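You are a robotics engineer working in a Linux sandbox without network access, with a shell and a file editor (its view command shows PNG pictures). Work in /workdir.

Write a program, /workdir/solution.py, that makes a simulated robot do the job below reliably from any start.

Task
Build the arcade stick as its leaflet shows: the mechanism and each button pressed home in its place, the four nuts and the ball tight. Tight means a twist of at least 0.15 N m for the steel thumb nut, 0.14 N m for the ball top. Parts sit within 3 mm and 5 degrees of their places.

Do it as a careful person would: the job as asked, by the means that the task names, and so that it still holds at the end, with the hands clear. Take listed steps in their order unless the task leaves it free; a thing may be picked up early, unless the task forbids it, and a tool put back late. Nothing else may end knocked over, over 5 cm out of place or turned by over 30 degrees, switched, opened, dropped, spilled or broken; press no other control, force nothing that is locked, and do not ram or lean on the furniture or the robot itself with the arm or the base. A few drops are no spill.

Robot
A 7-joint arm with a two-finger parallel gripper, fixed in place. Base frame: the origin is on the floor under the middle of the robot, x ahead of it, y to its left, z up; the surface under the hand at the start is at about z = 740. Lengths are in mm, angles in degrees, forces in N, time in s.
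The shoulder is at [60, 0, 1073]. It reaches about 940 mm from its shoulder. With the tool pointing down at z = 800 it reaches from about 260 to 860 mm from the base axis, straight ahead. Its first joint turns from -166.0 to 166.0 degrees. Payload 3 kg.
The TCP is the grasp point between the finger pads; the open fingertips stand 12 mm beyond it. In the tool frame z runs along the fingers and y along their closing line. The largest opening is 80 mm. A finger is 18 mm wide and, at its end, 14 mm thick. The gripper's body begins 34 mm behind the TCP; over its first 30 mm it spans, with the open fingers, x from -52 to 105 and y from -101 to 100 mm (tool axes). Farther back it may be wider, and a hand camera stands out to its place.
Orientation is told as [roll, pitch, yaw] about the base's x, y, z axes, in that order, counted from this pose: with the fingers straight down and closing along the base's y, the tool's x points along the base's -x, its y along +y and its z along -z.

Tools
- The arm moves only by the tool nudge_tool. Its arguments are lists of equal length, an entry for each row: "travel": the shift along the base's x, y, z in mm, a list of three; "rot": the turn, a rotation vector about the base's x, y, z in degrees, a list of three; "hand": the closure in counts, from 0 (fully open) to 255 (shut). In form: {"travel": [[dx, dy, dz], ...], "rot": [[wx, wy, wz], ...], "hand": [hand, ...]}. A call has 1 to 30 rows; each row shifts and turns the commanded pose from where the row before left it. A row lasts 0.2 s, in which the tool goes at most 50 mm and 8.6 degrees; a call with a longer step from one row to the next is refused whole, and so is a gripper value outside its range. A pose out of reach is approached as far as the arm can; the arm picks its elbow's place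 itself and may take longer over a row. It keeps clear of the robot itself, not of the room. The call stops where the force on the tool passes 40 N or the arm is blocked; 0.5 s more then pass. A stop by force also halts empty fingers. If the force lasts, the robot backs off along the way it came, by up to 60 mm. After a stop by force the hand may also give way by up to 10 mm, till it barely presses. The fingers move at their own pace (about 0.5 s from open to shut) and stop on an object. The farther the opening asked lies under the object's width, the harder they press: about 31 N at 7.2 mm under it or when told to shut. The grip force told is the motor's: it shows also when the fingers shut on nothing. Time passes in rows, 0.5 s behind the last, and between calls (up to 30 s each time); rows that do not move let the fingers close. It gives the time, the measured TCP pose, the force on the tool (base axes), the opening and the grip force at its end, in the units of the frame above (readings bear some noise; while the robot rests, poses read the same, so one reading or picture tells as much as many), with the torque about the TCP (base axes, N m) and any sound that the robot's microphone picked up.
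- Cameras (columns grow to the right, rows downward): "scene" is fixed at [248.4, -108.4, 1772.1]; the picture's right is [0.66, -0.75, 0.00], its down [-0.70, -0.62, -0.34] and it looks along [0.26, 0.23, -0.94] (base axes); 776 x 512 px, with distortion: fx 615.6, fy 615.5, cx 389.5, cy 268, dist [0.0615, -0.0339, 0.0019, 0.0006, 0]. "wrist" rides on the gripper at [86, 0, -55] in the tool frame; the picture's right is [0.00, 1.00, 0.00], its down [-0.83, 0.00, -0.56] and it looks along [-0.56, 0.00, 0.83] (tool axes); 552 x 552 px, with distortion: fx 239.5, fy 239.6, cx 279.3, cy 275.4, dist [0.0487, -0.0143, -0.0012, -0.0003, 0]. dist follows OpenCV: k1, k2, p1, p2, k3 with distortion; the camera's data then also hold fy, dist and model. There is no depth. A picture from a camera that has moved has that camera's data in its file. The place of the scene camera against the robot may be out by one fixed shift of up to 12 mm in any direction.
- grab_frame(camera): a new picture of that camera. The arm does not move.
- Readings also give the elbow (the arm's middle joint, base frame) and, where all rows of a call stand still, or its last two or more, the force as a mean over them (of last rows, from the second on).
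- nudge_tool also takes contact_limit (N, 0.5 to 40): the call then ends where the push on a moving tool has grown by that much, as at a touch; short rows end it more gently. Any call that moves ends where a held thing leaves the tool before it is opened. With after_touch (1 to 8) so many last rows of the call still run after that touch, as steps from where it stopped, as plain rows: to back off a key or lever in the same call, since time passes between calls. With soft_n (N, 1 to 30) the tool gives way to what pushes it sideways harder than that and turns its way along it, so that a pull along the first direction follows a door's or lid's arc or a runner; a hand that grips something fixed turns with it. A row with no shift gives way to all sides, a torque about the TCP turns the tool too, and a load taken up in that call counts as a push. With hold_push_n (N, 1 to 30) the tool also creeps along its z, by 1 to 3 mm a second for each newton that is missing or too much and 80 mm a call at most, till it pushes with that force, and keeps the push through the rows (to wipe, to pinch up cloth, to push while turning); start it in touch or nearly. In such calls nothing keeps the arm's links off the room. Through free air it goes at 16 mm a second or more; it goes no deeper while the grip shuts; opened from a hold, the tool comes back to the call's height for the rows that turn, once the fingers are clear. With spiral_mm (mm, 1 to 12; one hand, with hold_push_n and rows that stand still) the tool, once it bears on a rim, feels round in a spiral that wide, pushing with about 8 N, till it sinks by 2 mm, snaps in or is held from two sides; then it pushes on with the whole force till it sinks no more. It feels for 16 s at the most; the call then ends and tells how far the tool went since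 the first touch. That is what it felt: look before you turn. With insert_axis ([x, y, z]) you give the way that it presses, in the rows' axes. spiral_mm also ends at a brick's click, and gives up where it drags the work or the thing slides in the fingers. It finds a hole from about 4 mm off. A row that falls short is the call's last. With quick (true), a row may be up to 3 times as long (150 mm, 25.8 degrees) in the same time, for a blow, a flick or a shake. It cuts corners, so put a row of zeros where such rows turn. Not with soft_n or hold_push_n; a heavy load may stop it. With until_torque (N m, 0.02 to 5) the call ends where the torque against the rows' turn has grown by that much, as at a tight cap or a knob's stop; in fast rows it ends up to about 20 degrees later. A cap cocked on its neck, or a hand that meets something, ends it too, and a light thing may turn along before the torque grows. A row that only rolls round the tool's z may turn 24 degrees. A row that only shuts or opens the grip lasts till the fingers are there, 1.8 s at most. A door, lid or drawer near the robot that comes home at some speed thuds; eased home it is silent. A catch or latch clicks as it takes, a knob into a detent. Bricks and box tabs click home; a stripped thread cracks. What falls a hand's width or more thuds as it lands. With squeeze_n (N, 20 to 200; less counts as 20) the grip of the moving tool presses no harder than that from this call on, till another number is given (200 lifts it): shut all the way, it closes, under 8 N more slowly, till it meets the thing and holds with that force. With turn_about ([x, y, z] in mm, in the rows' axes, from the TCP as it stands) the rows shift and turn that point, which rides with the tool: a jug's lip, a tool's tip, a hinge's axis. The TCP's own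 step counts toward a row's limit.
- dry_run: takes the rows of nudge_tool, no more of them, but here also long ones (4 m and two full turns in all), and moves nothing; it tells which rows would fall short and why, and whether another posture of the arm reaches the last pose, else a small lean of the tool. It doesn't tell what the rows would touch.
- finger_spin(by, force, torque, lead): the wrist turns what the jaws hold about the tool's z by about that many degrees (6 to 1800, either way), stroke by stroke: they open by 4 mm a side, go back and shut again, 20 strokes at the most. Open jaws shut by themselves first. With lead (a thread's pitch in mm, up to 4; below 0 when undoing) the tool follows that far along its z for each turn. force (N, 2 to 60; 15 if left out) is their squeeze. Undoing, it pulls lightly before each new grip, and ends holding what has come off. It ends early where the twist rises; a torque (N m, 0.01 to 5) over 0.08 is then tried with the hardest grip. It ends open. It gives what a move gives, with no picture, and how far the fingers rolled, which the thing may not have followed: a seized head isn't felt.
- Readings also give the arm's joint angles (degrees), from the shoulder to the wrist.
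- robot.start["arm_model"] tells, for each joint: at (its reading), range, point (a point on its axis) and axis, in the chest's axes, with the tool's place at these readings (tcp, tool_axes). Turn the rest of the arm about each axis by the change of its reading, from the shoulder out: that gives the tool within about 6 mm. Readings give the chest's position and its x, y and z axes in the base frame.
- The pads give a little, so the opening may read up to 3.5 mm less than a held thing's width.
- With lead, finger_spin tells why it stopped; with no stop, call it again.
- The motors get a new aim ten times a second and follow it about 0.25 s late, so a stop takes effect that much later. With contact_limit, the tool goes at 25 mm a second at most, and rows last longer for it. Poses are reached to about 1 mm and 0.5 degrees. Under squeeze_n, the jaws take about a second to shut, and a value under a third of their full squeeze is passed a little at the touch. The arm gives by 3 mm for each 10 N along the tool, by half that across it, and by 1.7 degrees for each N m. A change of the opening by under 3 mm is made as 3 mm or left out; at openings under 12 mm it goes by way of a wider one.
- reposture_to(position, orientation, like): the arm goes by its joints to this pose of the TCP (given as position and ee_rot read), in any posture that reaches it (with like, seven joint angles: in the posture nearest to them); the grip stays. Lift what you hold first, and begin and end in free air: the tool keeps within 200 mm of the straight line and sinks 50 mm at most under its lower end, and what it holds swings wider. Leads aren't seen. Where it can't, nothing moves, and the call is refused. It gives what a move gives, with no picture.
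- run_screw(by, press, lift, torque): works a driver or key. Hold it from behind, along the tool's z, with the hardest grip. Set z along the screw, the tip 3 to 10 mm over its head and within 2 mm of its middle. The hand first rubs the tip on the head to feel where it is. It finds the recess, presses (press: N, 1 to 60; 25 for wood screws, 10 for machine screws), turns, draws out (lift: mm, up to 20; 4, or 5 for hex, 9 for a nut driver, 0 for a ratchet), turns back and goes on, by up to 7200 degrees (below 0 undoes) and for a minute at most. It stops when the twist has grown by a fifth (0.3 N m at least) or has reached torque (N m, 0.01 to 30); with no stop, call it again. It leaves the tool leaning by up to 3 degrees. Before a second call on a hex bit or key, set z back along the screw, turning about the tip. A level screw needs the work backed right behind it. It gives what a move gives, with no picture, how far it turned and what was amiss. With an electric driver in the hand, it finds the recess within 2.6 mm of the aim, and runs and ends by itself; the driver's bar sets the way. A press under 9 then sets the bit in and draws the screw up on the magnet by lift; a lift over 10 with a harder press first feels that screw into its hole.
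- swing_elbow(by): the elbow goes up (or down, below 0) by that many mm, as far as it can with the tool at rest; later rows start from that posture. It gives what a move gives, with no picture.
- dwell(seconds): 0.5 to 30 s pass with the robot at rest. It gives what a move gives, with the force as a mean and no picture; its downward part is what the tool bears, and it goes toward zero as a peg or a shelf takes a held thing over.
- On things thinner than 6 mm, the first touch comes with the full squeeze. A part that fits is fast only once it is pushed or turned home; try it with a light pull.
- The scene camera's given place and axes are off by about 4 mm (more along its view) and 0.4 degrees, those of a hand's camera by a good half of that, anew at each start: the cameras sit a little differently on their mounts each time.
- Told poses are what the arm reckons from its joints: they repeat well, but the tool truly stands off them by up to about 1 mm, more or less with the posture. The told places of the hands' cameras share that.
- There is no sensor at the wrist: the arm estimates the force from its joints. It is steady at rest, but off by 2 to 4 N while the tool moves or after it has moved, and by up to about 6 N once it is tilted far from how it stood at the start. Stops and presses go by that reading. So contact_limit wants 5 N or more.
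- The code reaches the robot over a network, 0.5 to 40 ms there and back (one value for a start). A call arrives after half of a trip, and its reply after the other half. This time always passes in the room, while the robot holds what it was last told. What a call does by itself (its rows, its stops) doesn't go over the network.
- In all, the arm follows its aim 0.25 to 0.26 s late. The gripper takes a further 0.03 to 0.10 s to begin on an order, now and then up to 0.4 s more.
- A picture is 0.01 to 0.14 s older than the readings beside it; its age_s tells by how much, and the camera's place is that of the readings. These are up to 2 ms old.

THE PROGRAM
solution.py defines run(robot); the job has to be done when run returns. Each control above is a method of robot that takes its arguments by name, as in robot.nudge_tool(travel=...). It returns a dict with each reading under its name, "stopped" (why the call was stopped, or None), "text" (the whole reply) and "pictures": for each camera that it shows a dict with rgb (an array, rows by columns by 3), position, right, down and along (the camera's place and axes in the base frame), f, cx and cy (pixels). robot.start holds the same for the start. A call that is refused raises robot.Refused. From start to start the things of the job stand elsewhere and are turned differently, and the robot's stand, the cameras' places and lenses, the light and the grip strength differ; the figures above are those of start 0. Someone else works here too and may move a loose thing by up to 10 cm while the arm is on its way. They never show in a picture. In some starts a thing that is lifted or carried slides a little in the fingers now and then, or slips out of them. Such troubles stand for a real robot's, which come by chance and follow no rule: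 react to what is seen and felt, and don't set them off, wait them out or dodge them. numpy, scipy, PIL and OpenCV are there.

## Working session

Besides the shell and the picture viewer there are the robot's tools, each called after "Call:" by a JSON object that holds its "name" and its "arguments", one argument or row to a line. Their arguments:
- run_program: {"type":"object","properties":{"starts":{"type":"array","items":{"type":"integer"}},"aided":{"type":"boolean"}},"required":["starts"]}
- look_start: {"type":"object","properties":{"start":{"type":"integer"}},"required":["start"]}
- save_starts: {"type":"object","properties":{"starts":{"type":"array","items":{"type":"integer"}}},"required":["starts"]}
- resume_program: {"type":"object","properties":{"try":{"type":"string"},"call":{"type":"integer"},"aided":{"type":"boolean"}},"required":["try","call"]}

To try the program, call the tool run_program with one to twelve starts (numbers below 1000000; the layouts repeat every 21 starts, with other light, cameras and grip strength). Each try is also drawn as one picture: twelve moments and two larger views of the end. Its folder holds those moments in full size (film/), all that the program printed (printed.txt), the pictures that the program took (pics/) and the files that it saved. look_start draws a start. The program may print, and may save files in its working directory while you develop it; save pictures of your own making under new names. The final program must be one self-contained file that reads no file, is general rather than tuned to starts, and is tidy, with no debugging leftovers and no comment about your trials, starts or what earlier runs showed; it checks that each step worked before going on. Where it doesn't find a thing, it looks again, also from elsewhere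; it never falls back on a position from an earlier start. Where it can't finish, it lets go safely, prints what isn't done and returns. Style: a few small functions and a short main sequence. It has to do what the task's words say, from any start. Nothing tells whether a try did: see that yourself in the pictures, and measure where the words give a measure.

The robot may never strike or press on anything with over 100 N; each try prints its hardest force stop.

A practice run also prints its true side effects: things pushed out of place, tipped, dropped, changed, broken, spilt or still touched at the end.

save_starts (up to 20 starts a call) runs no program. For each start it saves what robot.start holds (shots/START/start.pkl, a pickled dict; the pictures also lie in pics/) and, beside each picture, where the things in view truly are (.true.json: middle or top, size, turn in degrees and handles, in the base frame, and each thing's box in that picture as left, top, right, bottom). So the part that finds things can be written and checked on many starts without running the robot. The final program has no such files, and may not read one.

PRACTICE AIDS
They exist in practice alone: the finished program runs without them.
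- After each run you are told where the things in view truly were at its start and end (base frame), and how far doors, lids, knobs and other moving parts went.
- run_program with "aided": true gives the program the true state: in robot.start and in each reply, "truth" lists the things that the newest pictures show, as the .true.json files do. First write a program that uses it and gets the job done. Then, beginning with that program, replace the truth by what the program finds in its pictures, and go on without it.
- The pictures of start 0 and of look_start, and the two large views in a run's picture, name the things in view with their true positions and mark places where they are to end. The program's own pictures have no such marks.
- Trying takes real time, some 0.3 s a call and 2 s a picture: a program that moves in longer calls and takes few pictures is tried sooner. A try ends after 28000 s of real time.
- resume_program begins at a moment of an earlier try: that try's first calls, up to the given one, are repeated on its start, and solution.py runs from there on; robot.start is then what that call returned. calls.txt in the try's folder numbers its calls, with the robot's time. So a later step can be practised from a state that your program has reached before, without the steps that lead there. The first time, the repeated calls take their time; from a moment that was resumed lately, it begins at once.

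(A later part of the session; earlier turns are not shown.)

```bash
cd /workdir && sed -n 800,1230p solution.py
```

```text
        before, after = (pose_at(spot, arm.easy_yaw(spot) + np.clip(pose[5] - arm.easy_yaw(pose), -158, 158))
                         for pose in (start, goal))
        swivel = abs(after[5] - before[5]) > 50 or start[0] > WALL - 135
        above_start, before, after = self.crossing(start, before if swivel else after, after)
        self.go(above_start, before)
        angle, stray = arm.drift(after)
        if angle > 12:
            if stray > 3:
                self.go(self.free_above(arm.pose, 10 + 1.5 * stray))
            arm.swivel(raised(after, arm.pose[2] - after[2]))

    def travel(self, goal):
        """Up, across and down to the goal, no higher than the things in the way demand."""
        arm, goal = self.arm, self.arm.unwound(goal)
        if np.linalg.norm((goal - arm.pose)[:2]) > 40 or np.abs(goal - arm.pose)[3:].max() > 20:
            self.turn_towards(goal)
        self.go(*self.crossing(arm.pose, goal), goal)
        if not arm.is_at(goal):
            arm.settle(goal)
        if not arm.is_at(goal):
            self.shunned.append(goal)
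            raise OutOfReach("a pose was out of reach")

    def go(self, *poses):
        if np.abs(np.array(poses) - self.arm.pose).max() > 1 and not self.arm.move(*poses):
            self.shunned.append(poses[-1])
            raise Failed(f"a move was stopped: {self.arm.reply['stopped']}")

    def viewpoint(self, point, yaw, height):
        """A free pose above the point, drawn towards the robot where the arm is too short; None if there is none."""
        blocks, inward = GROUND + self.obstacles(), unit((self.arm.table.inverse().point - point) * [1, 1, 0])
        for pull in (0, 25, 50, 75, 100, 130):
            for rise in (0, 15, 30, 45, 60, 80):
                pose = pose_at(point + pull * inward + (height + rise) * UP, yaw)
                if self.clearance(pose, 80, blocks) > 12:
                    break
            if self.reaches(pose) and self.clearance(pose, 80, blocks) > 12:
                return pose
        return None

    def look_from(self, poses):
        views = []
        for pose in poses:
            if pose is not None:
                with suppress(OutOfReach):
                    self.travel(pose)
                views.append(self.look())
        return views

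    def look_round(self, point, height, without=None, turns=(0, 180), skew=0.0, back=0.0):
        """Pictures of a point from several sides, with as little as possible in the way. The hand may stand back."""
        blocks, options = self.obstacles(without), []
        middle = self.arm.easy_yaw(point) - 45 + skew
        for offset in (-90, -60, -120, -30, -150, 0):
            poses = [self.viewpoint(point - back * heading(yaw), yaw, height) for yaw in np.add(turns, middle + offset)]
            lines = [stations(point, tool_place(pose).at([86, 0, -55]), 8.0) for pose in poses if pose is not None]
            options.append((sum(100 + min(12, gaps(line[2:], blocks).min()) for line in lines), poses))
            if options[-1][0] >= 112 * len(turns):
                break
        poses = [self.arm.unwound(pose) for pose in max(options, key=lambda option: option[0])[1] if pose is not None]
        poses.sort(key=lambda pose: pose[5] * np.sign(middle - self.arm.pose[5] + 1e-6))
        if not poses:
            raise OutOfReach("there is no place from which to look")
        return self.look_from(poses)

    def lay_frame(self, place):
        self.arm.origin, self.arm.angle = self.arm.table.at(place.point * [1, 1, 0]), self.arm.angle + place.yaw


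def glimpse_kit(bench):
    """Lays the frame roughly on the kit, as the scene camera shows it; moves the arm aside if that fails."""
    arm = bench.arm
    for swing in (0, -40, 80, -120):
        pose = arm.pose
        arm.move(*[np.r_[turn(angle * UP) @ pose[:3], pose[3:] + [0, 0, angle]] for angle in np.linspace(0, swing, 4)[1:]])
        views = [View(bench.robot.grab_frame(camera="scene")["pictures"]["scene"], arm.table), bench.look()]
        place, = search(KIT, views[:1], [Place([250, 0, 0], axes) for axes in attitudes(0, 8)], 800, 32)
        place, = search(KIT, views, [Place(place.point, turn((place.yaw + a) * UP)) for a in range(-8, 9)], 48, 6)
        if rough_match(KIT, views, place, np.zeros((1, 3)), 1)[0] > 0.25:
            return bench.lay_frame(place)
    raise Failed("the kit is not to be seen")


def fit_mount(views, height):
    """The case's place, its match, and the camera's mount; starts from a guess of how high the case seems to stand."""
    for view in views:
        view.set_mount(np.zeros(6))
    seen = np.array([search(CASE, [view], [Place(height * UP)], 18, 1.5)[0].point for view in views])
    place = Place(seen.mean(0) * [1, 1, 0])
    mount = np.r_[np.mean([(place.point - point) @ view.camera.axes for point, view in zip(seen, views)], axis=0), 0, 0, 0]
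    for reach in (3.0, 2.0, 1.2, 1.0, 1.0):
        for view in views:
            view.set_mount(mount)
        place, match, change = fit(CASE, views, place, (5, 5, 0, 0, 0, 2, 3, 3, 3, 0.5, 0.5, 0.5), (reach,))
        mount = mount + change
    return place, match, mount


def measure_leaflet(bench, views, case):
    """Notes where the leaflet stands, which leans back behind the case."""
    place, = search(LEAFLET, views, [case @ Place([-20, 170, 0], turn([64, 0, 0]))], 90, 4)
    place, match, _ = fit(LEAFLET, views, place, (4, 4, 0, 0, 0, 1.5), (5.0, 3.0, 2.0, 1.2))
    place = case.inverse() @ place
    if match > 0.55:
        bench.leaflet = block(*(place.point + 96 * heading(place.yaw + 90))[:2], 213, 100, 310, place.yaw, lean=0.45)


def measure_kit(bench):
    """Lays the frame exactly on the case, and learns from the case's rim how the hand's camera sits."""
    for yaw in (90, 30, 150):
        views = bench.look_from([bench.viewpoint(np.zeros(3), yaw, 250)])
        place, = search(CASE, views, [Place([0, 0, 0], turn(angle * UP)) for angle in range(-8, 9)], 72, 4)
        place, match, _ = fit(CASE, views, place, (9, 9, 0, 0, 0, 3))
        if match > 0.5:
            bench.lay_frame(place)
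            break
    else:
        raise Failed("the case is not to be seen")
    yaws = bench.arm.easy_yaw(np.zeros(3)) // 90 * 90 + np.array([-90, 0, 90, 180])
    views = bench.look_from([bench.viewpoint(np.zeros(3), yaw, 125 if yaw % 180 else 195) for yaw in yaws])
    place, match, mount = max((fit_mount(views, height) for height in range(-9, 10, 3)), key=lambda result: result[1])
    if match < 0.6:
        raise Failed("the case could not be measured")
    bench.mount = mount
    measure_leaflet(bench, views, place)
    bench.lay_frame(place)


def follow_case(bench, shape, place):
    """Shifts the frame after the case, which creeps as it is worked on, by a look at something fixed to it."""
    radius = np.hypot(*shape.edges[:, :2].T).max()
    views = bench.look_round(place.at(UP * shape.edges[:, 2].mean()), 45 + 0.6 * radius)
    seen, = search(shape, views, [Place(rise * UP) @ place for rise in (-1, 0, 1)], 8, 0.8)
    seen, match, _ = fit(shape, views, seen, (1.5, 1.5, 1, 0, 0, 0.7 * (radius > 50)))
    if match > 0.68:
        bench.lay_frame(seen @ place.inverse())


# ---- Finding parts ---------------------------------------------------------------------------------------

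def showing(bench, views, point, count=3):
    """The nearest of the views that show the point."""
    blocks = bench.structure()
    views = [view for view in views if view.free[view.cells(view.project(point))]
             and gaps(stations(point, view.camera.point, 6.0)[2:], blocks).min() > 0]
    return sorted(views, key=lambda view: np.linalg.norm(view.camera.point - point))[:count]


def colour_map(bench, views, part, covers):
    """The table from above, at the part's height: its points, how far they show the part's colour, and which of
    them are seen at all. The covers, and what they hide, are left out."""
    x, y = np.meshgrid(np.arange(-540, 640, 3.0), np.arange(FRONT, 330, 3.0))
    points = np.c_[x.ravel(), y.ravel(), x.ravel()]
    points[:, 2] = np.maximum(bench.ground(points), part.perch or 0) + min(0.55 * part.height, 30)
    shades = [SHADES.index(colour) for colour in [part.colour] + ["jet"] * (part.colour == "black")]     # jet shows on dark ground
    total, weights = 0.0, 1e-12
    for view in views:
        cells, rays = view.cells(view.project(points)), view.camera.point - points
        weight = view.free[cells] / np.square(rays).sum(1) ** 1.5
        weight *= points[:, 1] - rays[:, 1] * points[:, 2] / rays[:, 2] > FRONT
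        for cover in covers:
            for height in (MAT, cover[4]):
                weight *= beside(points + rays * (height - points[:, 2:]) / rays[:, 2:], [cover])[0] > 2
        total, weights = total + weight * view.shades[cells][:, shades].mean(1), weights + weight
    known = (weights > 1e-9) & (beside(points, [bench.leaflet])[0] > 8)
    return points.reshape(*x.shape, 3), np.float32(known * total / weights).reshape(x.shape), np.float32(known).reshape(x.shape)


def blobs(bench, views, part, covers):
    """The points at which there is a patch of the part's colour and size, the clearest first."""
    points, shade, known = colour_map(bench, views, part, covers)
    size = np.clip(0.5 * part.radius, 6, 60 if part is PANEL else 14) / 3
    inner, outer = (cv2.GaussianBlur(shade, (0, 0), blur) / (cv2.GaussianBlur(known, (0, 0), blur) + 0.2)
                    for blur in (size, 2.2 * size))
    response = inner - outer
    peaks = (response == cv2.dilate(response, np.ones((9, 9)))) & (response > 0.03)
    return (point for point in points[peaks][np.argsort(-response[peaks])] if showing(bench, views, point))


def flat_votes(view, centre, ways):
    """For each way that the ball's flat may face: how far the dents in the ball's outline speak for it."""
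    towards, near = unit(view.camera.point - centre), 17.5 / np.linalg.norm(view.camera.point - centre)
    outward = turn(np.arange(0, 360, 5)[:, None] * towards) @ unit(np.cross(towards, [1, 0, 0]))
    tangents, outward = np.cross(towards, outward), np.sqrt(1 - near ** 2) * outward + near * towards
    found, normals, clearness = view.find_edges(centre + 17.5 * outward, tangents, 2.5)
    whole, inside = view.project(centre + 17.5 * outward), view.project(centre + 16.5 * outward)
    dent = np.nan_to_num(clearness) * ((found - whole) * normals).sum(1) / ((inside - whole) * normals).sum(1)
    closeness = np.maximum(ways @ outward.T, 0.1)
    nearest = closeness.max(1, keepdims=True)
    cut = np.maximum(0, 17.5 - 17.5 * np.cos(np.maximum(0, 0.483 - np.arccos(nearest))) * nearest / closeness)
    return (cut * (2 * np.clip(dent - np.median(dent), -0.3, 2.5) - cut)).sum(1)


def hole_votes(view, centre, ways):
    """For each way that the ball's flat may face: how far a dark hole in a red rim speaks for it."""
    aside = unit(np.cross(ways, [0.6, 0.8, 0]))
    rim = np.array([x * aside + y * np.cross(ways, aside) for x, y, _ in map(heading, range(0, 360, 45))])
    hole, around = (view.cells(view.project(centre + 15.5 * ways + offset)) for offset in (0, 6 * rim))
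    shade = view.image[hole][:, 0] / (np.median(view.image[around][..., 0], axis=0) + 1)
    facing = ways @ unit(view.camera.point - centre) > 0.35
    return facing * view.free[around].min(0) * 15 * np.clip(4 - 5.5 * shade, -0.5, 1.5)


def turned_ball(views, place, lift):
    """The ball's place, turned by its hole or its flat. It stands 2 mm lower on the flat than in any other way,
    so the less lift it shows, the more it takes to believe that it is not upright."""
    ways = np.array([turn(137.508 * k * UP) @ [np.sqrt(1 - z * z), 0, z] for k, z in enumerate(np.linspace(-0.84, 1, 1850))])
    centres = [fit(BALL.shape, [view], place, (2, 2, 2), (2.0, 1.0))[0].at([0, 0, 15.5]) for view in views]
    votes = sum(flat_votes(view, centre, ways) + hole_votes(view, centre, ways) for view, centre in zip(views, centres))
    best = votes.max()
    axis = -unit(ways[votes >= best - 0.1 * abs(best)].mean(0)) if best > 24 - 13 * lift else UP
    return Place(place.at([0, 0, 15.5]) - 15.5 * axis, Rotation.align_vectors(axis, UP)[0].as_matrix())


def supports(bench, part, point):
    """The heights on which a part may rest there."""
    return {bench.ground(point, margin)[0] for margin in (-8, 8)} | ({part.perch} - {None})


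def hover(bench, part, place):
    """How far the part's lowest point is over the nearest height on which it may rest; below 0 where it is under it."""
    lowest = place.at(part.body)[:, 2].min()
    return min((lowest - height for height in supports(bench, part, place.at(part.middle))), key=abs)


def judged(bench, part, views, place, slack):
    """The part fitted to the pictures from a rough place, and how well it then matches them and the ground."""
    place, match, _ = fit(part.shape, views, place, slack)
    unlikely = 0.04 * np.clip(abs(hover(bench, part, place) - 0.5) - 1, 0, 1.5)
    return Thing(part, place), (2 * match + stands_out(part.shape, views, place)) / 3 - unlikely


def locate(bench, part, views, point, span, guesses=()):
    """The likeliest ways in which a part rests with its middle near the point, with their matches; the best first."""
    places = [part.resting(axes, point, height) for axes in part.rests for height in supports(bench, part, point)]
    step, fits = max(2.0, span / 7), []
    places = search(part.shape, views, [*places, *guesses], span, step, None)
    best_by_tilt = {round(place.tilt / 20): place for place in places[::-1]}
    for place in dict.fromkeys([*places[:3], *best_by_tilt.values()]):
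        if step > 3:
            turned = [place.moved(np.r_[0, 0, 0, 0, 0, angle], place.at(part.middle)) for angle in (-6, -3, 0, 3, 6)]
            place, = search(part.shape, views, turned, 1.5 * step, step / 4)
        fits.append(judged(bench, part, views, place, (4, 4, 1.5, 2, 2, 4)))
    return sorted(fits, key=lambda result: -result[1])


def propped(bench, thing, views):
    """The thing at any height and tilt near its own, as where it has fallen on something, and its match."""
    part, place = thing
    for step in (12, 12, 6, 3):
        turns = np.array(list(product((-step, 0, step), repeat=3))) * min(1, 55 / part.radius)
        turned = [place.moved(np.r_[0, 0, 0, vector], place.at(part.middle)) for vector in turns]
        place, = search(part.shape, views, turned, step, step / 4, along=(0, 1, 2))
    thing, match = judged(bench, part, views, place, (3, 3, 3, 4, 4, 4))
    return thing, match - 0.04      # with so much freedom, anything matches a little better


def tumbled(bench, part, views, point):
    """The part as it may have come to rest near the point after a fall, leaning any way, and its match."""
    angle, step = min(20, 1100 / part.radius), np.clip(part.radius / 7, 3, 8)
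    leans = [np.eye(3)] + [turn(share * angle * heading(side)) for share in (1, 2) for side in range(0, 360, 60 // share)]
    places = [part.resting(lean @ axes, point, height) for lean in leans for axes in part.rests[::len(part.rests) // 30 + 1]
              for height in supports(bench, part, point)]
    guesses = search(part.shape, views, places, 6 * step, step, 5)
    return max((propped(bench, Thing(part, place), views) for place in guesses), key=lambda result: result[1])


def overlap(one, other):
    """Whether two things would take up the same room."""
    return any(beside(a.place.at([a.part.middle]), b.part.blocks(b.place)).min() < 3 for a, b in ((one, other), (other, one)))


def has_room(bench, thing):
    """Whether the thing is neither a picture on the leaflet nor one of the parts that are built in."""
    return (gaps(thing.place.at([thing.part.middle]), [bench.leaflet])[0] > 6
            and not any(overlap(thing, other) for other in bench.built if not other.part.yaws))


def surroundings(thing):
    """Points that cover the ground over which someone may have moved the thing."""
    rings = ((0, 360), (45, 60), (88, 30))
    return [thing.place.at(thing.part.middle) + way * heading(side) for way, gap in rings for side in range(0, 360, gap)]


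def candidates(bench, views, part, covers, leads):
    """Where the part may lie, with the matches: at so many patches of its colour, round the places from which
    it has gone, and where it may have fallen."""
    patches = list(islice(blobs(bench, views, part, covers), leads))
    mistaken = [thing for thing in bench.mistaken if thing.part is part]
    moved = [point for thing in mistaken[:2] for point in surroundings(thing) if showing(bench, views, point)]
    astray = [point for other, point in bench.astray if other is part and showing(bench, views, point)]
    found = [locate(bench, part, showing(bench, views, point), point, 8 + 0.45 * part.radius)[0] for point in patches]
    found += [locate(bench, part, showing(bench, views, point), point, 28)[0] for point in moved]
    found += [tumbled(bench, part, showing(bench, views, point), point) for point in astray + patches[:5 * bool(astray)]]
    return [(thing, match - 0.05 * sum(overlap(thing, other) for other in mistaken)) for thing, match in found]


def sort_out(bench, views, parts, covers, leads):
    """Finds the parts in the views, following up so many false leads. Where several would fit in one place,
    they are dealt out so that they match best as a whole."""
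    colours = Counter(part.colour for part in parts + [thing.part for thing in bench.built])
    found = [result for part in dict.fromkeys(parts) for result in candidates(bench, views, part, covers, colours[part.colour] + leads)]
    found.sort(key=lambda result: -result[1])
    gains, picks = np.zeros((len(parts), len(found))), {}
    for (thing, match), (row, part) in product(found, enumerate(parts)):
        if part is thing.part and match > 0.64 and has_room(bench, thing):
            spot = next(i for i, (other, _) in enumerate(found) if overlap(thing, other))
            if (row, spot) not in picks:
                picks[row, spot], gains[row, spot] = thing, match - 0.64
    return [picks[pair] for pair in zip(*linear_sum_assignment(-gains)) if pair in picks]


def stock_in(bench, views, closely):
    """The wanted parts in the views. Unless it is looking closely, it passes over the open case and the loose panel."""
    panels = sort_out(bench, views, [part for part in bench.wanted if part is PANEL], [block(0, 0, 130, 85, RIM)], 3)
    covers = [block(0, 0, 130, 85, RIM), *[PANEL.blocks(thing.place)[0] for thing in panels]] if PANEL in bench.wanted else []
    others = [part for part in bench.wanted if part is not PANEL]
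    return panels + sort_out(bench, views, others, [] if closely else covers, 20 if closely else 3)


def take_stock(bench, doubt=0):
    """Looks the table over for all parts that are still wanted; from more sides, and closer, in doubt or if some don't show."""
    views = [view for x, y in ((-290, -50), (0, -30), (330, 0)) for view in bench.look_round(np.array([x, y, 80.0]), 150)]
    bench.loose = stock_in(bench, views, False)
    if doubt or len(bench.loose) < len(bench.wanted):
        for x, y in ((430, -110), (400, 110), (140, 70), (-140, 70), (-380, 80), (-380, -130), (-120, -130), (150, -130)):
            with suppress(OutOfReach):
                views += bench.look_round(np.array([x, y, 50.0]), 130, skew=40 - 55 * doubt)
        bench.loose = stock_in(bench, views, True)


def rested(bench, thing, views):
    """The thing at the tilt and height at which it must be if it lies freely, where it shows about those."""
    part, place = thing
    tilt = min({Place([0, 0, 0], axes).tilt for axes in part.rests}, key=lambda rest: abs(rest - place.tilt))
    if part is BALL:
        place = turned_ball(views, place, hover(bench, part, place.tilted_to(0, place.at([0, 0, 15.5]))))
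    elif abs(tilt - place.tilt) < (2 if part.yaws else 6):
        place = fit(part.shape, views, place.tilted_to(tilt, place.at(part.middle)), (2, 2, 2, 0, 0, 3), (1.2, 1.0))[0]
    gap = hover(bench, part, place)
    if abs(gap) < 2.5:
        place = Place(-gap * UP) @ place
    if part.reversible and place.tilt > 120:
        place = place @ Place(part.height * UP, turn([180, 0, 0]))
    return Thing(part, place)


def examine(bench, thing, doubt):
    """The loose thing as it shows from close by, or None. With more doubt, it is seen from other sides."""
    part, point = thing.part, thing.place.at(thing.part.middle)
    views = bench.look_round(point, 58 + 0.55 * part.radius, thing, skew=15 * doubt)
    fits = locate(bench, part, views, point, 12, [thing.place])
    seen, match = fits[0]
    if match < part.sure + 0.1:
        seen, match = max([fits[0], *[propped(bench, other, views) for other, _ in fits[:3]]], key=lambda result: result[1])
    rival = {BALL: BUTTONS["red"], BUTTONS["red"]: BALL}.get(part)
    if match < part.sure - 0.04 * doubt or rival in bench.wanted and locate(bench, rival, views, point, 12)[0][1] > match:
        bench.mistaken.append(thing)
        return None
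    if part is BALL:    # its hole shows only from low down
        point = seen.place.at(part.middle)
        bench.arm.open(60)
        views = bench.look_round(point, 35, thing, (0, 90, 180, 270), skew=15 * doubt, back=44)
        seen = locate(bench, part, views, point, 12, [seen.place])[0][0]
    seen = rested(bench, seen, views)
    bench.loose = [seen if other is thing else other for other in bench.loose]
    return seen


# ---- Handling parts --------------------------------------------------------------------------------------

# square: the fingers close squarely on the part, and roll it by the skew as they do; straight: it can go to its seat so.
Grip = namedtuple("Grip", "pose opening square straight skew cost", defaults=[False, False, 0.0, 0.0])
LEANS = (0, 12, -12, 24, -24, 36, -32)


def stands(thing):
    """Whether the thing is near enough to upright to be taken along its axis."""
    return thing.place.tilt < (25 if thing.part.waist else 50)


def grip_point(thing):
    return thing.place.at(thing.part.grip if stands(thing) else [0, 0, thing.part.waist or 0])


def square_grips(thing, spare):
    part, place = thing
    axis, upright, yaws = place.axes[:, 2], stands(thing), [(yaw, 0) for yaw in range(0, 360, 15)]
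    pitches = LEANS if upright and part.height > 5 else range(-32, 61, 4) if part.waist else (0,)
    if upright or place.tilt > 155:
        turns = [Rotation.align_vectors(axis * np.sign(axis[2]), UP)[0].as_matrix()]
        yaws = np.add(part.yaws, [(Place([0, 0, 0], turns[0].T) @ place).yaw, 0]) if part.yaws else yaws
    else:
        turns, yaws = [turn(roll * axis) for roll in (0, -8, 8, -16, 16)], [(bearing(axis), 0), (bearing(axis) + 180, 0)]
    for axes, (yaw, lift), pitch in product(turns, yaws, pitches):
        pose = tool_pose(Place(grip_point(thing), axes) @ tool_place(pose_at(lift * UP, yaw, pitch)))
        for skew in (0, pose[3]) if place.tilt > 4 and len(turns) == 1 else (0,):
            yield Grip(pose - [0, 0, 0, skew, 0, 0], part.width + spare, True, upright and not pitch, skew, 0.2 * abs(skew) + 2 * lift)


def rough_grips(thing):
    """Grips from any side and off the middle, good enough to move a part out into the open."""
    part, place = thing
    crown = np.r_[place.at(part.middle)[:2], place.at(part.body)[:, 2].max() - 7]
    points = [grip_point(thing), place.at([0, 0, 18]) + 10 * UP if part is MECHANISM else crown] * bool(part.waist)
    for point, yaw, pitch, (aside, roll) in product(points, range(0, 360, 15), LEANS, ((0, 0), (6, 0), (-6, 0), (0, 12), (0, -12))):
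        tool = tool_place(pose_at(point, yaw, pitch, roll)) @ Place([aside, 0, 0])
        x, y, _ = (tool.inverse() @ place).at(part.body).T
        low, high = np.percentile(y[np.abs(x) < 12], [0, 100])
        if high - low < 62:
            yield Grip(tool_pose(tool @ Place([0, (low + high) / 2, 0])), high - low + 7, cost=abs(aside + roll))


def with_room(bench, thing, grips):
    """Those of the grips that leave the fingers and the hand room, each raised clear of the ground."""
    part, others = thing.part, bench.obstacles(thing)
    blocks, top = bench.floors() + others + part.blocks(thing.place), thing.place.at(part.body)[:, 2].max()
    for grip in grips:
        fingers = tool_place(grip.pose).at(np.vstack([finger_points(grip.opening), finger_points(min(grip.opening, part.width))]))
        rise = max(0.0, (bench.ground(fingers, 2.5) - fingers[:, 2]).max() + min(2.0, part.height - 2))
        pose = raised(grip.pose, rise)
        if rise < 10.5 and pose[2] < top + 10.5:
            room = min(gaps(fingers + rise * UP, others).min(), gaps(tool_place(pose).at(HAND), blocks).min() - 2.5)
            if room > 1.5:
                yield grip._replace(pose=pose, cost=grip.cost + 0.5 * rise - 0.5 * min(room, 12))


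def landings(held):
    """The ways to set the held part down on level ground at the origin: cost, the part's tilt, the tool's pose.
    Upright is best; an upturned part gets there by way of its side."""
    part, place = held
```

```bash
cd /workdir && sed -n 1230,1720p solution.py
```

```text
    part, place = held
    lean = np.degrees(np.arctan2(-place.axes[0, 2], -place.axes[2, 2]))
    options, fingers = [], finger_points(part.width + 8)
    if abs(place.axes[1, 2]) > 0.15 or part.waist is None:
        return []
    tilts = [(0, 0), (part.leeway, 15), (part.lying, 60), (part.lying + 12, 70), (part.lying + 24, 88), (180, 130)]
    for tilt, cost in tilts + [(45, 35)] * (part is BALL):
        for pitch in {wrap(tilt - lean), wrap(-tilt - lean)}:
            tool = tool_place(pose_at([0, 0, 0], 0, pitch))
            if part.yaws and 0 < tilt < 180:
                axes = (tool @ place).axes
                tool = Place([0, 0, 0], turn(((bearing(axes[2]) + 45) % 90 - 45) * axes[:, 2])) @ tool
            height = -(tool @ place).at(part.body)[:, 2].min()
            hand = min(tool.at(fingers)[:, 2].min() - 1, tool.at(HAND)[:, 2].min() - 5) + height
            if -45 < pitch < 88 and hand > -12:
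                options.append((cost + 5 * max(0, -hand) - 0.3 * min(hand, 10), tilt,
                                raised(tool_pose(tool), height + max(0, -hand))))
    return sorted(options, key=lambda option: option[0])


def choose_grip(bench, thing):
    """The best grip on the thing, or None. Where it is tight, the fingers open less, or take it anyhow."""
    options, best = [], None
    for tier, grips in enumerate((square_grips(thing, thing.part.spare), square_grips(thing, 6), rough_grips(thing))):
        for grip in with_room(bench, thing, grips):
            held = Thing(thing.part, tool_place(grip.pose).inverse() @ thing.place)
            cost = -100 if grip.straight else min([option[0] for option in landings(held)], default=150)
            cost += np.abs([*grip.pose[3:5], wrap(grip.pose[5] - bench.arm.easy_yaw(grip.pose))]) @ [0.3, 0.03, 0.01]
            options.append(grip._replace(cost=grip.cost + cost + 20 * tier + 35 * bench.mishaps_near(grip.pose)))
        best = next((grip for grip in sorted(options, key=lambda grip: grip.cost)
                     if bench.reaches(grip.pose) and bench.reaches(raised(grip.pose, 70))), None)
        if best and not bench.mishaps_near(best.pose):
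            break
    return best


def next_thing(bench, part):
    """The loose part of this kind that is easiest to take; if none can be taken, a part that is in its way."""
    def distance(thing, point):
        return np.linalg.norm(grip_point(thing) - point)

    things = [thing for thing in bench.loose if thing.part is part]
    costs = [grip.cost + 0.05 * distance(thing, bench.arm.pose[:3]) if (grip := choose_grip(bench, thing)) else np.inf
             for thing in things]
    if min(costs) == np.inf:
        pairs = [(distance(other, grip_point(thing)), other) for thing in things for other in bench.loose
                 if other.part.waist and other is not thing]
        for gap, other in sorted(pairs, key=lambda pair: pair[0]):
            if gap < 110 and choose_grip(bench, other):
                return other
    return things[np.argmin(costs)]


def poise(bench, pose, opening):
    """Opens the fingers and brings them over the pose."""
    bench.arm.open(opening, squeeze_n=200)
    above = bench.free_above(pose, 10)
    bench.travel(above)
    bench.arm.settle(bench.arm.unwound(above), 0.6)


def close_in(bench, pose):
    """Lowers the open fingers round a part."""
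    arm = bench.arm
    pose = np.r_[pose[:5], arm.pose[5] + wrap(pose[5] - arm.pose[5])]
    if arm.move(pose, step=3.5, contact_limit=8):
        arm.settle(pose)
    if not arm.is_at(pose):
        bench.shunned.append(pose)
        raise Failed("the fingers did not get round the part")


def take(bench, thing, grip):
    """Grips the thing, if it is still there, and lifts it a little."""
    arm, part = bench.arm, thing.part
    poise(bench, grip.pose, grip.opening)
    views = showing(bench, [bench.look()], thing.place.at(part.middle) - 0.25 * part.height * UP)
    match = fit(part.shape, views, thing.place, (2, 2, 0, 0, 0, 2))[1]
    if views and match < 0.3:
        bench.shunned.append(grip.pose)
        raise Failed(f"the {part.name} is no longer there")
    close_in(bench, grip.pose)
    to_tool, width = tool_place(arm.pose + [0, 0, 0, grip.skew, 0, 0]).inverse(), arm.shut(part.squeeze)
    if not (-5 < width - part.width < 2 if grip.square else width > 0.45 * part.width):
        bench.shunned.append(grip.pose)
        raise Failed(f"the fingers missed the {part.name}")
    bench.held = Thing(part, Place([0, -to_tool.at(grip_point(thing))[1] * grip.square, 0]) @ to_tool @ thing.place)
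    bench.loose, bench.taken_at = [other for other in bench.loose if other is not thing], arm.pose
    if not arm.shift(16 * UP, step=4.0, contact_limit=15):
        bench.shunned.append(grip.pose)
        bench.loose.append(release(bench) if still_held(bench) else thing)
        raise Failed(f"the {part.name} did not come up")


def still_held(bench):
    arm, held = bench.arm, bench.held
    return held is not None and arm.width > 0.45 * held.part.width and "left the tool" not in (arm.reply["stopped"] or "")


def check_held(bench):
    if not still_held(bench):
        raise Failed(f"the {bench.held.part.name} has slipped out")


def has_slid(bench):
    """Looks whether the part has slid or swung in the fingers, and notes where it sits now if so."""
    check_held(bench)
    (part, place), views = bench.held, [bench.look(tool_place(bench.arm.pose))]
    unmoved = fit(part.shape, views, place, (0.5, 0.3, 0.5, 0.3, 1, 1), (1.2, 1.0))[1]
    swing = 120 if part is MECHANISM else 18
    swung = [Place([0, 0, 0], turn([0, angle, 0])) @ place for angle in range(-swing, swing + 1, 6)]
    swung = [guess for guess in swung if guess.at(part.middle)[2] > min(place.at(part.middle)[2], 0) - 10]     # not into the hand
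    fits = [fit(part.shape, views, guess, (1.5, 0.5, 1.5, 1, 3, 5), (3.0, 2.0, 1.2, 1.0) if part is MECHANISM else (2.0, 1.2, 1.0))
            for guess in [place, *search(part.shape, views, swung, 12, 1.5, 3, along=(0, 2))]]
    fits = [(seen, match, np.linalg.norm(seen.at(part.body) - place.at(part.body), axis=1).mean()) for seen, match, _ in fits]
    seen, match, way = max(fits, key=lambda result: result[1] - 0.008 * min(result[2], 12))
    slid = way > (2.5 if unmoved else 15) and match > max(unmoved + 0.15, part.sure)
    if slid:
        bench.held = Thing(part, seen)
    return slid


def pose_for(held, seat, near):
    """The tool's pose, next to the one given, that has the held part at the seat."""
    if not held.part.yaws:
        axes = tool_axes(near) @ held.place.axes
        seat = Place(seat.point, Rotation.align_vectors(seat.axes[:, 2], axes[:, 2])[0].as_matrix() @ axes)
    pose = tool_pose(seat @ held.place.inverse())
    return np.r_[pose[:5], near[5] + wrap(pose[5] - near[5])]


def lower(bench, pose, beyond, touch=6):
    """Goes down till the load touches, but no farther than so much beyond the pose; gives the height over the pose."""
    arm = bench.arm
    arm.shift((pose[2] - beyond - arm.pose[2]) * UP, step=1.5, contact_limit=touch)
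    check_held(bench)
    return arm.pose[2] - pose[2]


def release(bench):
    """Opens the fingers and lifts them clear; gives the thing as it was left."""
    arm, (part, place) = bench.arm, bench.held
    thing, bench.held = Thing(part, tool_place(arm.pose) @ place), None
    arm.open(arm.width + 10, squeeze_n=200)
    arm.shift((thing.place.at(part.body)[:, 2].max() + 22 - arm.pose[2]) * UP, step=6.0)
    return thing


def next_grip(part, place):
    """The grip for which a part that is set down must leave room."""
    point = grip_point(Thing(part, place))
    if 25 <= place.tilt <= 155:
        return pose_at(point, bearing(place.axes[:, 2]) + 180, -24)
    return pose_at(point, place.yaw if part.yaws else 90)


def free_spot(bench, landing):
    """The landing pose, shifted and turned to where the mat has room for the held part."""
    part, blocks = bench.held.part, bench.obstacles()
    spots = np.array([(x, y, MAT) for x in range(-380, 400, 20) for y in range(-170, -110, 10)], float)
    spare = np.minimum(beside(spots, blocks).min(0) - part.radius, -beside(spots, GROUND[1:2])[0] - 0.6 * part.radius + 12)
    cost = 0.02 * np.linalg.norm(spots - bench.arm.pose[:3], axis=1) - np.minimum(spare, 35)
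    for spot in spots[np.argsort(cost)][np.sort(cost) < 0][:60]:
        options = []
        for yaw in range(0, 360, 15):
            pose = landing + [*spot, 0, 0, yaw]
            pose[:2] += spot[:2] - (tool_place(pose) @ bench.held.place).at(part.middle)[:2]
            poses = [pose, next_grip(part, tool_place(pose) @ bench.held.place)]
            room = min(bench.clearance(p, part.width + part.spare, blocks, load) for p, load in zip(poses, (bench.held, None)))
            if room > 10 and not bench.mishaps_near(pose) and all(bench.reaches(p) for p in (*poses, raised(pose, 80))):
                options.append((min(room, 25) + min(bench.arm.reach(bench.arm.unwound(pose))[0], 25), pose))
        if options:
            return max(options, key=lambda option: option[0])[1]
    return None


def resting_pose(bench):
    """The pose that has the held part on the mat, as nearly upright as the grip allows; else, back where it lay."""
    part, place = bench.held
    as_it_lay = bench.taken_at * [0, 0, 0, 1, 1, 0]
    as_it_lay[2] = -(tool_place(as_it_lay) @ place).at(part.body)[:, 2].min()
    for landing in [option[2] for option in landings(bench.held)] + [as_it_lay] * (part is not PANEL):
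        pose = free_spot(bench, landing)
        if pose is not None:
            return pose
    return bench.taken_at


def set_down(bench):
    arm = bench.arm
    for _ in range(3):
        pose = resting_pose(bench)
        bench.travel(bench.free_above(pose, 15))
        if not has_slid(bench):
            break
    pose = np.r_[arm.pose[:2], pose[2], arm.pose[3:]]
    height = lower(bench, pose, min(15, bench.clearance(pose, arm.width, bench.floors()) - 1))
    if height > 12:
        bench.shunned.append(pose)
        raise Failed("something lies where the part was to be set down")
    bench.loose.append(release(bench))


def find(bench, part):
    """The next thing to take on the way to having this part, measured from close by."""
    for doubt in range(4):
        if any(thing.part is part for thing in bench.loose):
            thing = examine(bench, next_thing(bench, part), doubt)
            if thing:
                return thing
        if doubt < 3:
            take_stock(bench, doubt)
    raise Missing(f"no {part.name} was found")


def fetch(bench, part):
    """Ends with the part in the hand, upright and taken straight from above."""
    for _ in range(8):
        thing = find(bench, part)
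        grip = choose_grip(bench, thing)
        if grip:
            take(bench, thing, grip)
            if grip.straight and thing.part is part:
                return
            set_down(bench)
        elif next_thing(bench, part) is thing:
            break
    raise Failed(f"there is no way to take the {part.name} upright")


# ---- The job ---------------------------------------------------------------------------------------------

def over_seat(bench, step):
    """Brings the held part over its seat, true to how it sits in the fingers; gives the tool's pose at the seat."""
    held, arm, blocks, options = bench.held, bench.arm, bench.obstacles(), []
    for angle in range(0, 360, 180 if held.part.yaws else 15) if held.part is not PANEL else [0]:
        seat = step.seat @ Place([0, 0, 0], turn(angle * UP))
        pose = arm.unwound(tool_pose(seat @ held.place.inverse()))
        room = min(15, gaps(tool_place(pose).at(HAND), blocks).min())
        if bench.reaches(pose):
            options.append((0.05 * abs(pose[5] - arm.easy_yaw(pose)) + 12 * bench.mishaps_near(pose) - room, seat, pose))
    if not options:
        raise OutOfReach(f"the seat of the {held.part.name} is out of reach")
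    _, seat, pose = min(options, key=lambda option: option[0])
    above = raised(pose_for(held, seat, pose), step.lead)
    if held.part is NUT and above[1] > 0 > arm.pose[1]:     # it would fall through the open holes, so it goes round them
        bench.travel(np.r_[above[0], -110, above[2:]])
    bench.travel(above)
    if has_slid(bench) and held.part.waist:
        raise Failed(f"the {held.part.name} has slid in the fingers")
    pose = pose_for(bench.held, seat, arm.pose)
    arm.settle(raised(pose, step.lead), 0.3)
    return pose


def push(arm, force, **options):
    arm.rows(np.zeros((8, 3)), np.zeros((8, 3)), hold_push_n=force, **options)


def feel_in(bench, step, pose):
    """Lowers the held part into its seat, feeling round for the way in if it lands on something; True once it is in."""
    for spiral in (2, 4, None):
        height = lower(bench, pose, 3.5 - step.short)
        if height < step.short:
            return True
        if spiral:
            push(bench.arm, 9, spiral_mm=spiral)
    return False


def dab_on(bench, step, pose):
    """Sets the ball on its thread; True once it is on. To rub it on the shaft's tip would lever the mechanism out of
    its clips, so it is tried a little aside instead. Where the shaft holds it back, or the clips sound, it is on."""
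    arm = bench.arm
    for offset in [np.zeros(3), *[1.1 * heading(side) for side in (0, 180, 90, 270)]]:
        arm.settle(raised(pose, 11) + np.r_[offset, 0, 0, 0], 0.3)
        for _ in range(2):
            height = lower(bench, pose, 0.7 - step.short, touch=30)
            if height < step.short or arm.clip == "pop":
                return True
        if not arm.shift(7 * UP, step=0.7, contact_limit=9) or arm.clip == "pop":
            lower(bench, pose, -height, touch=30)
            return True
    return False


def put_in(bench, step):
    """Brings the held part into its seat and lets go."""
    pose = over_seat(bench, step)
    if not (dab_on if step.part is BALL else feel_in)(bench, step, pose):
        bench.shunned.append(pose)
        raise Failed(f"the {step.part.name} did not go into its seat")
    bench.placed = [Thing(step.part, Place((bench.arm.pose[2] - pose[2]) * UP) @ step.seat)]
    release(bench)


def press_home(bench, step):
    """Presses on the part's top with the shut fingers, till it is heard and felt to be home."""
    arm, home = bench.arm, step.seat.at([0, 0, step.part.height + 12])
    arm.shut()
    yaw = arm.pose[5] if np.linalg.norm((arm.pose[:3] - home)[:2]) < 10 else arm.easy_yaw(home)
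    bench.travel(bench.free_above(pose_at(home, yaw), 5))
    arm.clip = None
    arm.shift((home[2] - 3 - arm.pose[2]) * UP, step=2.0, contact_limit=6)
    for force in (22, 30):
        if arm.clip != "snap":
            push(arm, force, soft_n=2)
    height = arm.pose[2] - home[2]
    arm.shift(24 * UP, step=6.0)
    if abs(height) > (2.5 if arm.clip == "snap" else 0.9):
        raise Failed(f"the {step.part.name} did not go home")


def get_round(bench, step, rise):
    """Brings the open fingers round the part at its seat; gives the point at which they hold it once it is home."""
    arm, part = bench.arm, step.part
    point = np.r_[bench.placed[0].place.point[:2], step.seat.at(part.grip)[2]]
    yaw = arm.pose[5] if np.linalg.norm((arm.pose[:3] - point)[:2]) < 10 else arm.easy_yaw(point)
    poise(bench, pose_at(point + rise * UP, yaw), part.width + part.spare)
    close_in(bench, pose_at(point + rise * UP, yaw))
    return point


def wring(arm, part, point):
    """Turns the part on till the pads slip on it; gives the twist that it bore. On a nut, a push adds to the pads' hold.
    The ball is taken softly, by way of a bare touch: a knock on it levers the mechanism out of its clips."""
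    middle, push_down = arm.easy_yaw(point), 7 if part is NUT else 0
    arm.settle(pose_at(point + push_down / 2 * UP, np.clip(arm.pose[5], middle - 120, middle + 140)), 0.3)
    if part is BALL:
        arm.open(part.width + 0.3)
    if not -5 < arm.shut(200 if part is NUT else part.squeeze) - part.width < 2:
        raise Failed(f"the {part.name} is not on its thread")
    arm.shift(-push_down * UP, step=2.0)
    arm.rows(np.zeros((24, 3)), [-UP] * 24)
    borne = arm.reply["moment"][2]
    arm.shift(push_down * UP)
    arm.open(part.width + part.spare, squeeze_n=200)
    return borne - arm.reply["moment"][2]


def run_down(bench, part, point):
    """Spins the part down its thread for a spell; True where the twist rose."""
    arm = bench.arm
    arm.settle(pose_at(point + 3 * UP, arm.pose[5]), 0.3)
    stop = arm.note(bench.robot.finger_spin(by=1800, force=15, torque=0.15, lead=1.0))["stopped"]
    arm.open(part.width + part.spare, squeeze_n=200)
    return "rose" in (stop or "")


def fasten_nut(bench, step):
    """Runs the nut down its stud and wrings it. The readings of so small a twist are rough, so their mean has to tell
    that the nut holds; more clearly, if no rise was felt."""
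    arm, point = bench.arm, get_round(bench, step, 3)
    for spell in range(6):
        risen = run_down(bench, NUT, point)
        if (risen or spell) and np.mean([wring(arm, NUT, point) for _ in range(6)]) > (0.065 if risen else 0.12):
            return arm.shift(20 * UP, step=6.0)
    raise Failed("the thumb nut did not get tight")


def unscrew(bench, step):
    """Undoes the part and lifts it off its thread."""
    arm, part, point = bench.arm, step.part, get_round(bench, step, 1)
    for count in range(6):
        arm.open(part.width + part.spare)
        arm.move(pose_at(point + (1 + 0.72 * count) * UP, arm.easy_yaw(point) - 130))
        arm.shut()
        arm.rows([0.06 * UP] * 12, [22 * UP] * 12)
    bench.held, bench.placed = Thing(part, tool_place(pose_at(part.grip, 0)).inverse()), []
    if not arm.shift(16 * UP, step=2.0, contact_limit=6):
        bench.placed = [release(bench)]


def fasten_ball(bench, step):
    """Runs the ball down and wrings it. If that levers the mechanism out of its clips, the ball has to come off again."""
    arm, point = bench.arm, get_round(bench, step, 3)
    for spell in range(8):
        if arm.clip == "pop":
            unscrew(bench, step)
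            raise Failed("the mechanism came out of its clips")
        if (run_down(bench, BALL, point) or spell > 3) and wring(arm, BALL, point) > 0.19 and arm.clip != "pop":
            return arm.shift(38 * UP, step=6.0)
    raise Failed("the ball top did not get tight")


# lead: the height over its seat from which a part is lowered; short: how far over it the fingers may let go;
# mark: the shape and place of something on the case, by which to take aim first.
Step = namedtuple("Step", "part seat lead short fasten mark", defaults=[None, None])
MECHANISM_SEAT, PANEL_SEAT = Place([*STICK, FLOOR - 0.8], turn(90 * UP)), Place([0, 0, RIM])
STEPS = [Step(MECHANISM, MECHANISM_SEAT, 24, 3.2, press_home),
         Step(BOARD, Place([48, 0, 24.5]), 20, 2.2),
         Step(PANEL, PANEL_SEAT, 50, 2.2),
         *[Step(NUT, Place([x, y, TOP]), 18, 7.5, fasten_nut, (STUD, Place([x, y, TOP]))) for x, y in STUDS],
         *[Step(BUTTONS[colour], Place([x, y, TOP - 25]), 36, 15.5, press_home, None if i % 3 else (ARTWORK, PANEL_SEAT))
           for i, (colour, x, y) in enumerate(BUTTON_HOLES)],
         Step(SLEEVE, Place([*STICK, 55]), 58, 2.2, None, (ARTWORK, PANEL_SEAT)),
         Step(WASHER, Place([*STICK, TOP]), 46, 7.5),
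         Step(BALL, Place([*STICK, 96.5]), 18, 5.3, fasten_ball, (SHAFT, Place([*STICK, TOP + 2])))]


def at_seat(bench, step, skew=0):
    """The part as it shows at its seat, or None."""
    part, seat = step.part, step.seat
    shape = part.shape if PANEL in bench.wanted else part.shape.above(TOP - seat.point[2])
    views = bench.look_round(seat.at(part.middle), 70 + part.radius / 2 + part.height / 2, skew=skew)
    fits = [fit(shape, views, Place(rise * UP) @ seat, (2, 2, 3, 3, 3, 3)) for rise in np.arange(0, step.short + 6, 4)]
    place, match, _ = max(fits, key=lambda result: result[1] - 0.005 * (result[0].point - seat.point)[2])
    return Thing(part, place) if match > (0.75 if part is NUT else 0.55) else None     # a bare stud is much like a nut


def sits(thing, step, rise=3.0):
    """Whether the thing stands straight in its seat, or no more than so far over it. The case may have crept a little."""
    if thing is None:
        return False
    offset = thing.place.at(step.part.middle) - step.seat.at(step.part.middle)
    return np.linalg.norm(offset[:2]) < 7 and offset[2] < rise and thing.place.tilt < 5


def note_astray(bench, part, points):
    bench.astray += [(part, np.r_[point[:2], bench.ground(point)[0] + part.middle[2] + 8]) for point in points]


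def free_hand(bench):
    """Backs off, and sets down what the hand still holds."""
    arm = bench.arm
    if not still_held(bench):
        if bench.held:
            way = stations(bench.taken_at[:3], arm.pose[:3], 50)
            note_astray(bench, bench.held.part, [(Place(point - arm.pose[:3]) @ tool_place(arm.pose) @ bench.held.place).point
                                                 for point in way[-4:]])
        bench.held = None
        arm.open(arm.width + 6, squeeze_n=200)
    if not arm.shift(25 * UP, step=4.0, contact_limit=15) and bench.held:
        bench.placed = [release(bench)]
    if bench.held:
        set_down(bench)


def recover(bench, step, attempt):
    """After a mishap: frees the hand, and finds out where the part has got to."""
    free_hand(bench)
    if bench.placed:
        thing = at_seat(bench, step, skew=45)
        bench.placed = [thing] if sits(thing, step, step.short + 3 if step.fasten else 3) else []
        bench.loose += [thing] if thing and not bench.placed else []
        note_astray(bench, step.part, [] if bench.placed else [step.seat.point])
    if not bench.placed and (attempt % 2 == 0 or len(bench.loose) < len(bench.wanted)):
        take_stock(bench)


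def build_in(bench, step):
    """Fetches a part, puts it in and fastens it; tries again till it is felt and seen to be home."""
    for attempt in range(7):
        try:
            if attempt:
                recover(bench, step, attempt)
            if not bench.placed:
                if bench.arm.clip == "pop" and MECHANISM not in bench.wanted:
                    press_home(bench, STEPS[0])
                if step.mark:
                    follow_case(bench, *step.mark)
                fetch(bench, step.part)
                put_in(bench, step)
            if step.fasten:
                step.fasten(bench, step)
            if sits(at_seat(bench, step), step):
                bench.built, bench.placed, bench.astray = bench.built + [Thing(step.part, step.seat)], [], []
                return bench.wanted.remove(step.part)
        except (Failed, bench.robot.Refused) as trouble:
            print(f"Trouble with the {step.part.name}: {trouble}.")
            if isinstance(trouble, Missing):
                break
    raise Failed(f"the {step.part.name} could not be built in")


def run(robot):
    bench = Bench(robot)
    try:
        glimpse_kit(bench)
        measure_kit(bench)
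        take_stock(bench)
        for step in STEPS:
            build_in(bench, step)
    except (Failed, robot.Refused) as trouble:
        print(f"Stopped: {trouble}. Not done: {', '.join(part.name for part in bench.wanted)}.")
    else:
        print("The arcade stick is built.")
    with suppress(Failed, robot.Refused):
        free_hand(bench)
```

```bash
cd /workdir && cat dev/ed.py && for n in 765 768 954 1101 1197 1205 1342; do sed -n ${n}p solution.py; done; ls shots | head -50; ls shots/1; ls shots/1/pics 2>/dev/null
```

```text
def sub(f, a, b):
    f='/workdir/dev/src/'+f; s=open(f).read(); assert s.count(a)==1, (f,a,s.count(a)); open(f,'w').write(s.replace(a,b))
def between(f, a, b, new):
    f='/workdir/dev/src/'+f; s=open(f).read(); i=s.index(a); j=s.index(b,i+1) if b else len(s); open(f,'w').write(s[:i]+new+s[j:])
        return gaps(np.vstack([tool.at(HAND), tool.at(finger_points(width)), *[p.at(load.part.body) for p in places]]), blocks).min()
        return sum(np.linalg.norm((pose - other)[:2]) < 25 and np.abs(wrap(pose - other)[3:]).max() < 20 for other in self.shunned)
    shades = [SHADES.index(colour) for colour in [part.colour] + ["jet"] * (part.colour == "black")]     # jet shows on dark ground
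    found = [result for part in dict.fromkeys(parts) for result in candidates(bench, views, part, covers, colours[part.colour] + leads)]
            yield Grip(pose - [0, 0, 0, skew, 0, 0], part.width + spare, True, upright and not pitch, skew, 0.2 * abs(skew) + 2 * lift)
    for point, yaw, pitch, (aside, roll) in product(points, range(0, 360, 15), LEANS, ((0, 0), (6, 0), (-6, 0), (0, 12), (0, -12))):
    fits = [fit(part.shape, views, guess, (1.5, 0.5, 1.5, 1, 3, 5), (3.0, 2.0, 1.2, 1.0) if part is MECHANISM else (2.0, 1.2, 1.0))
0
1
10
11
12
13
14
15
16
17
18
19
2
20
21
22
23
24
25
26
27
28
29
3
30
31
32
33
34
35
36
37
38
39
4
5
6
7
8
9
pics
start.pkl
000_scene.json
000_scene.png
000_scene.true.json
000_wrist.json
000_wrist.png
000_wrist.true.json
```

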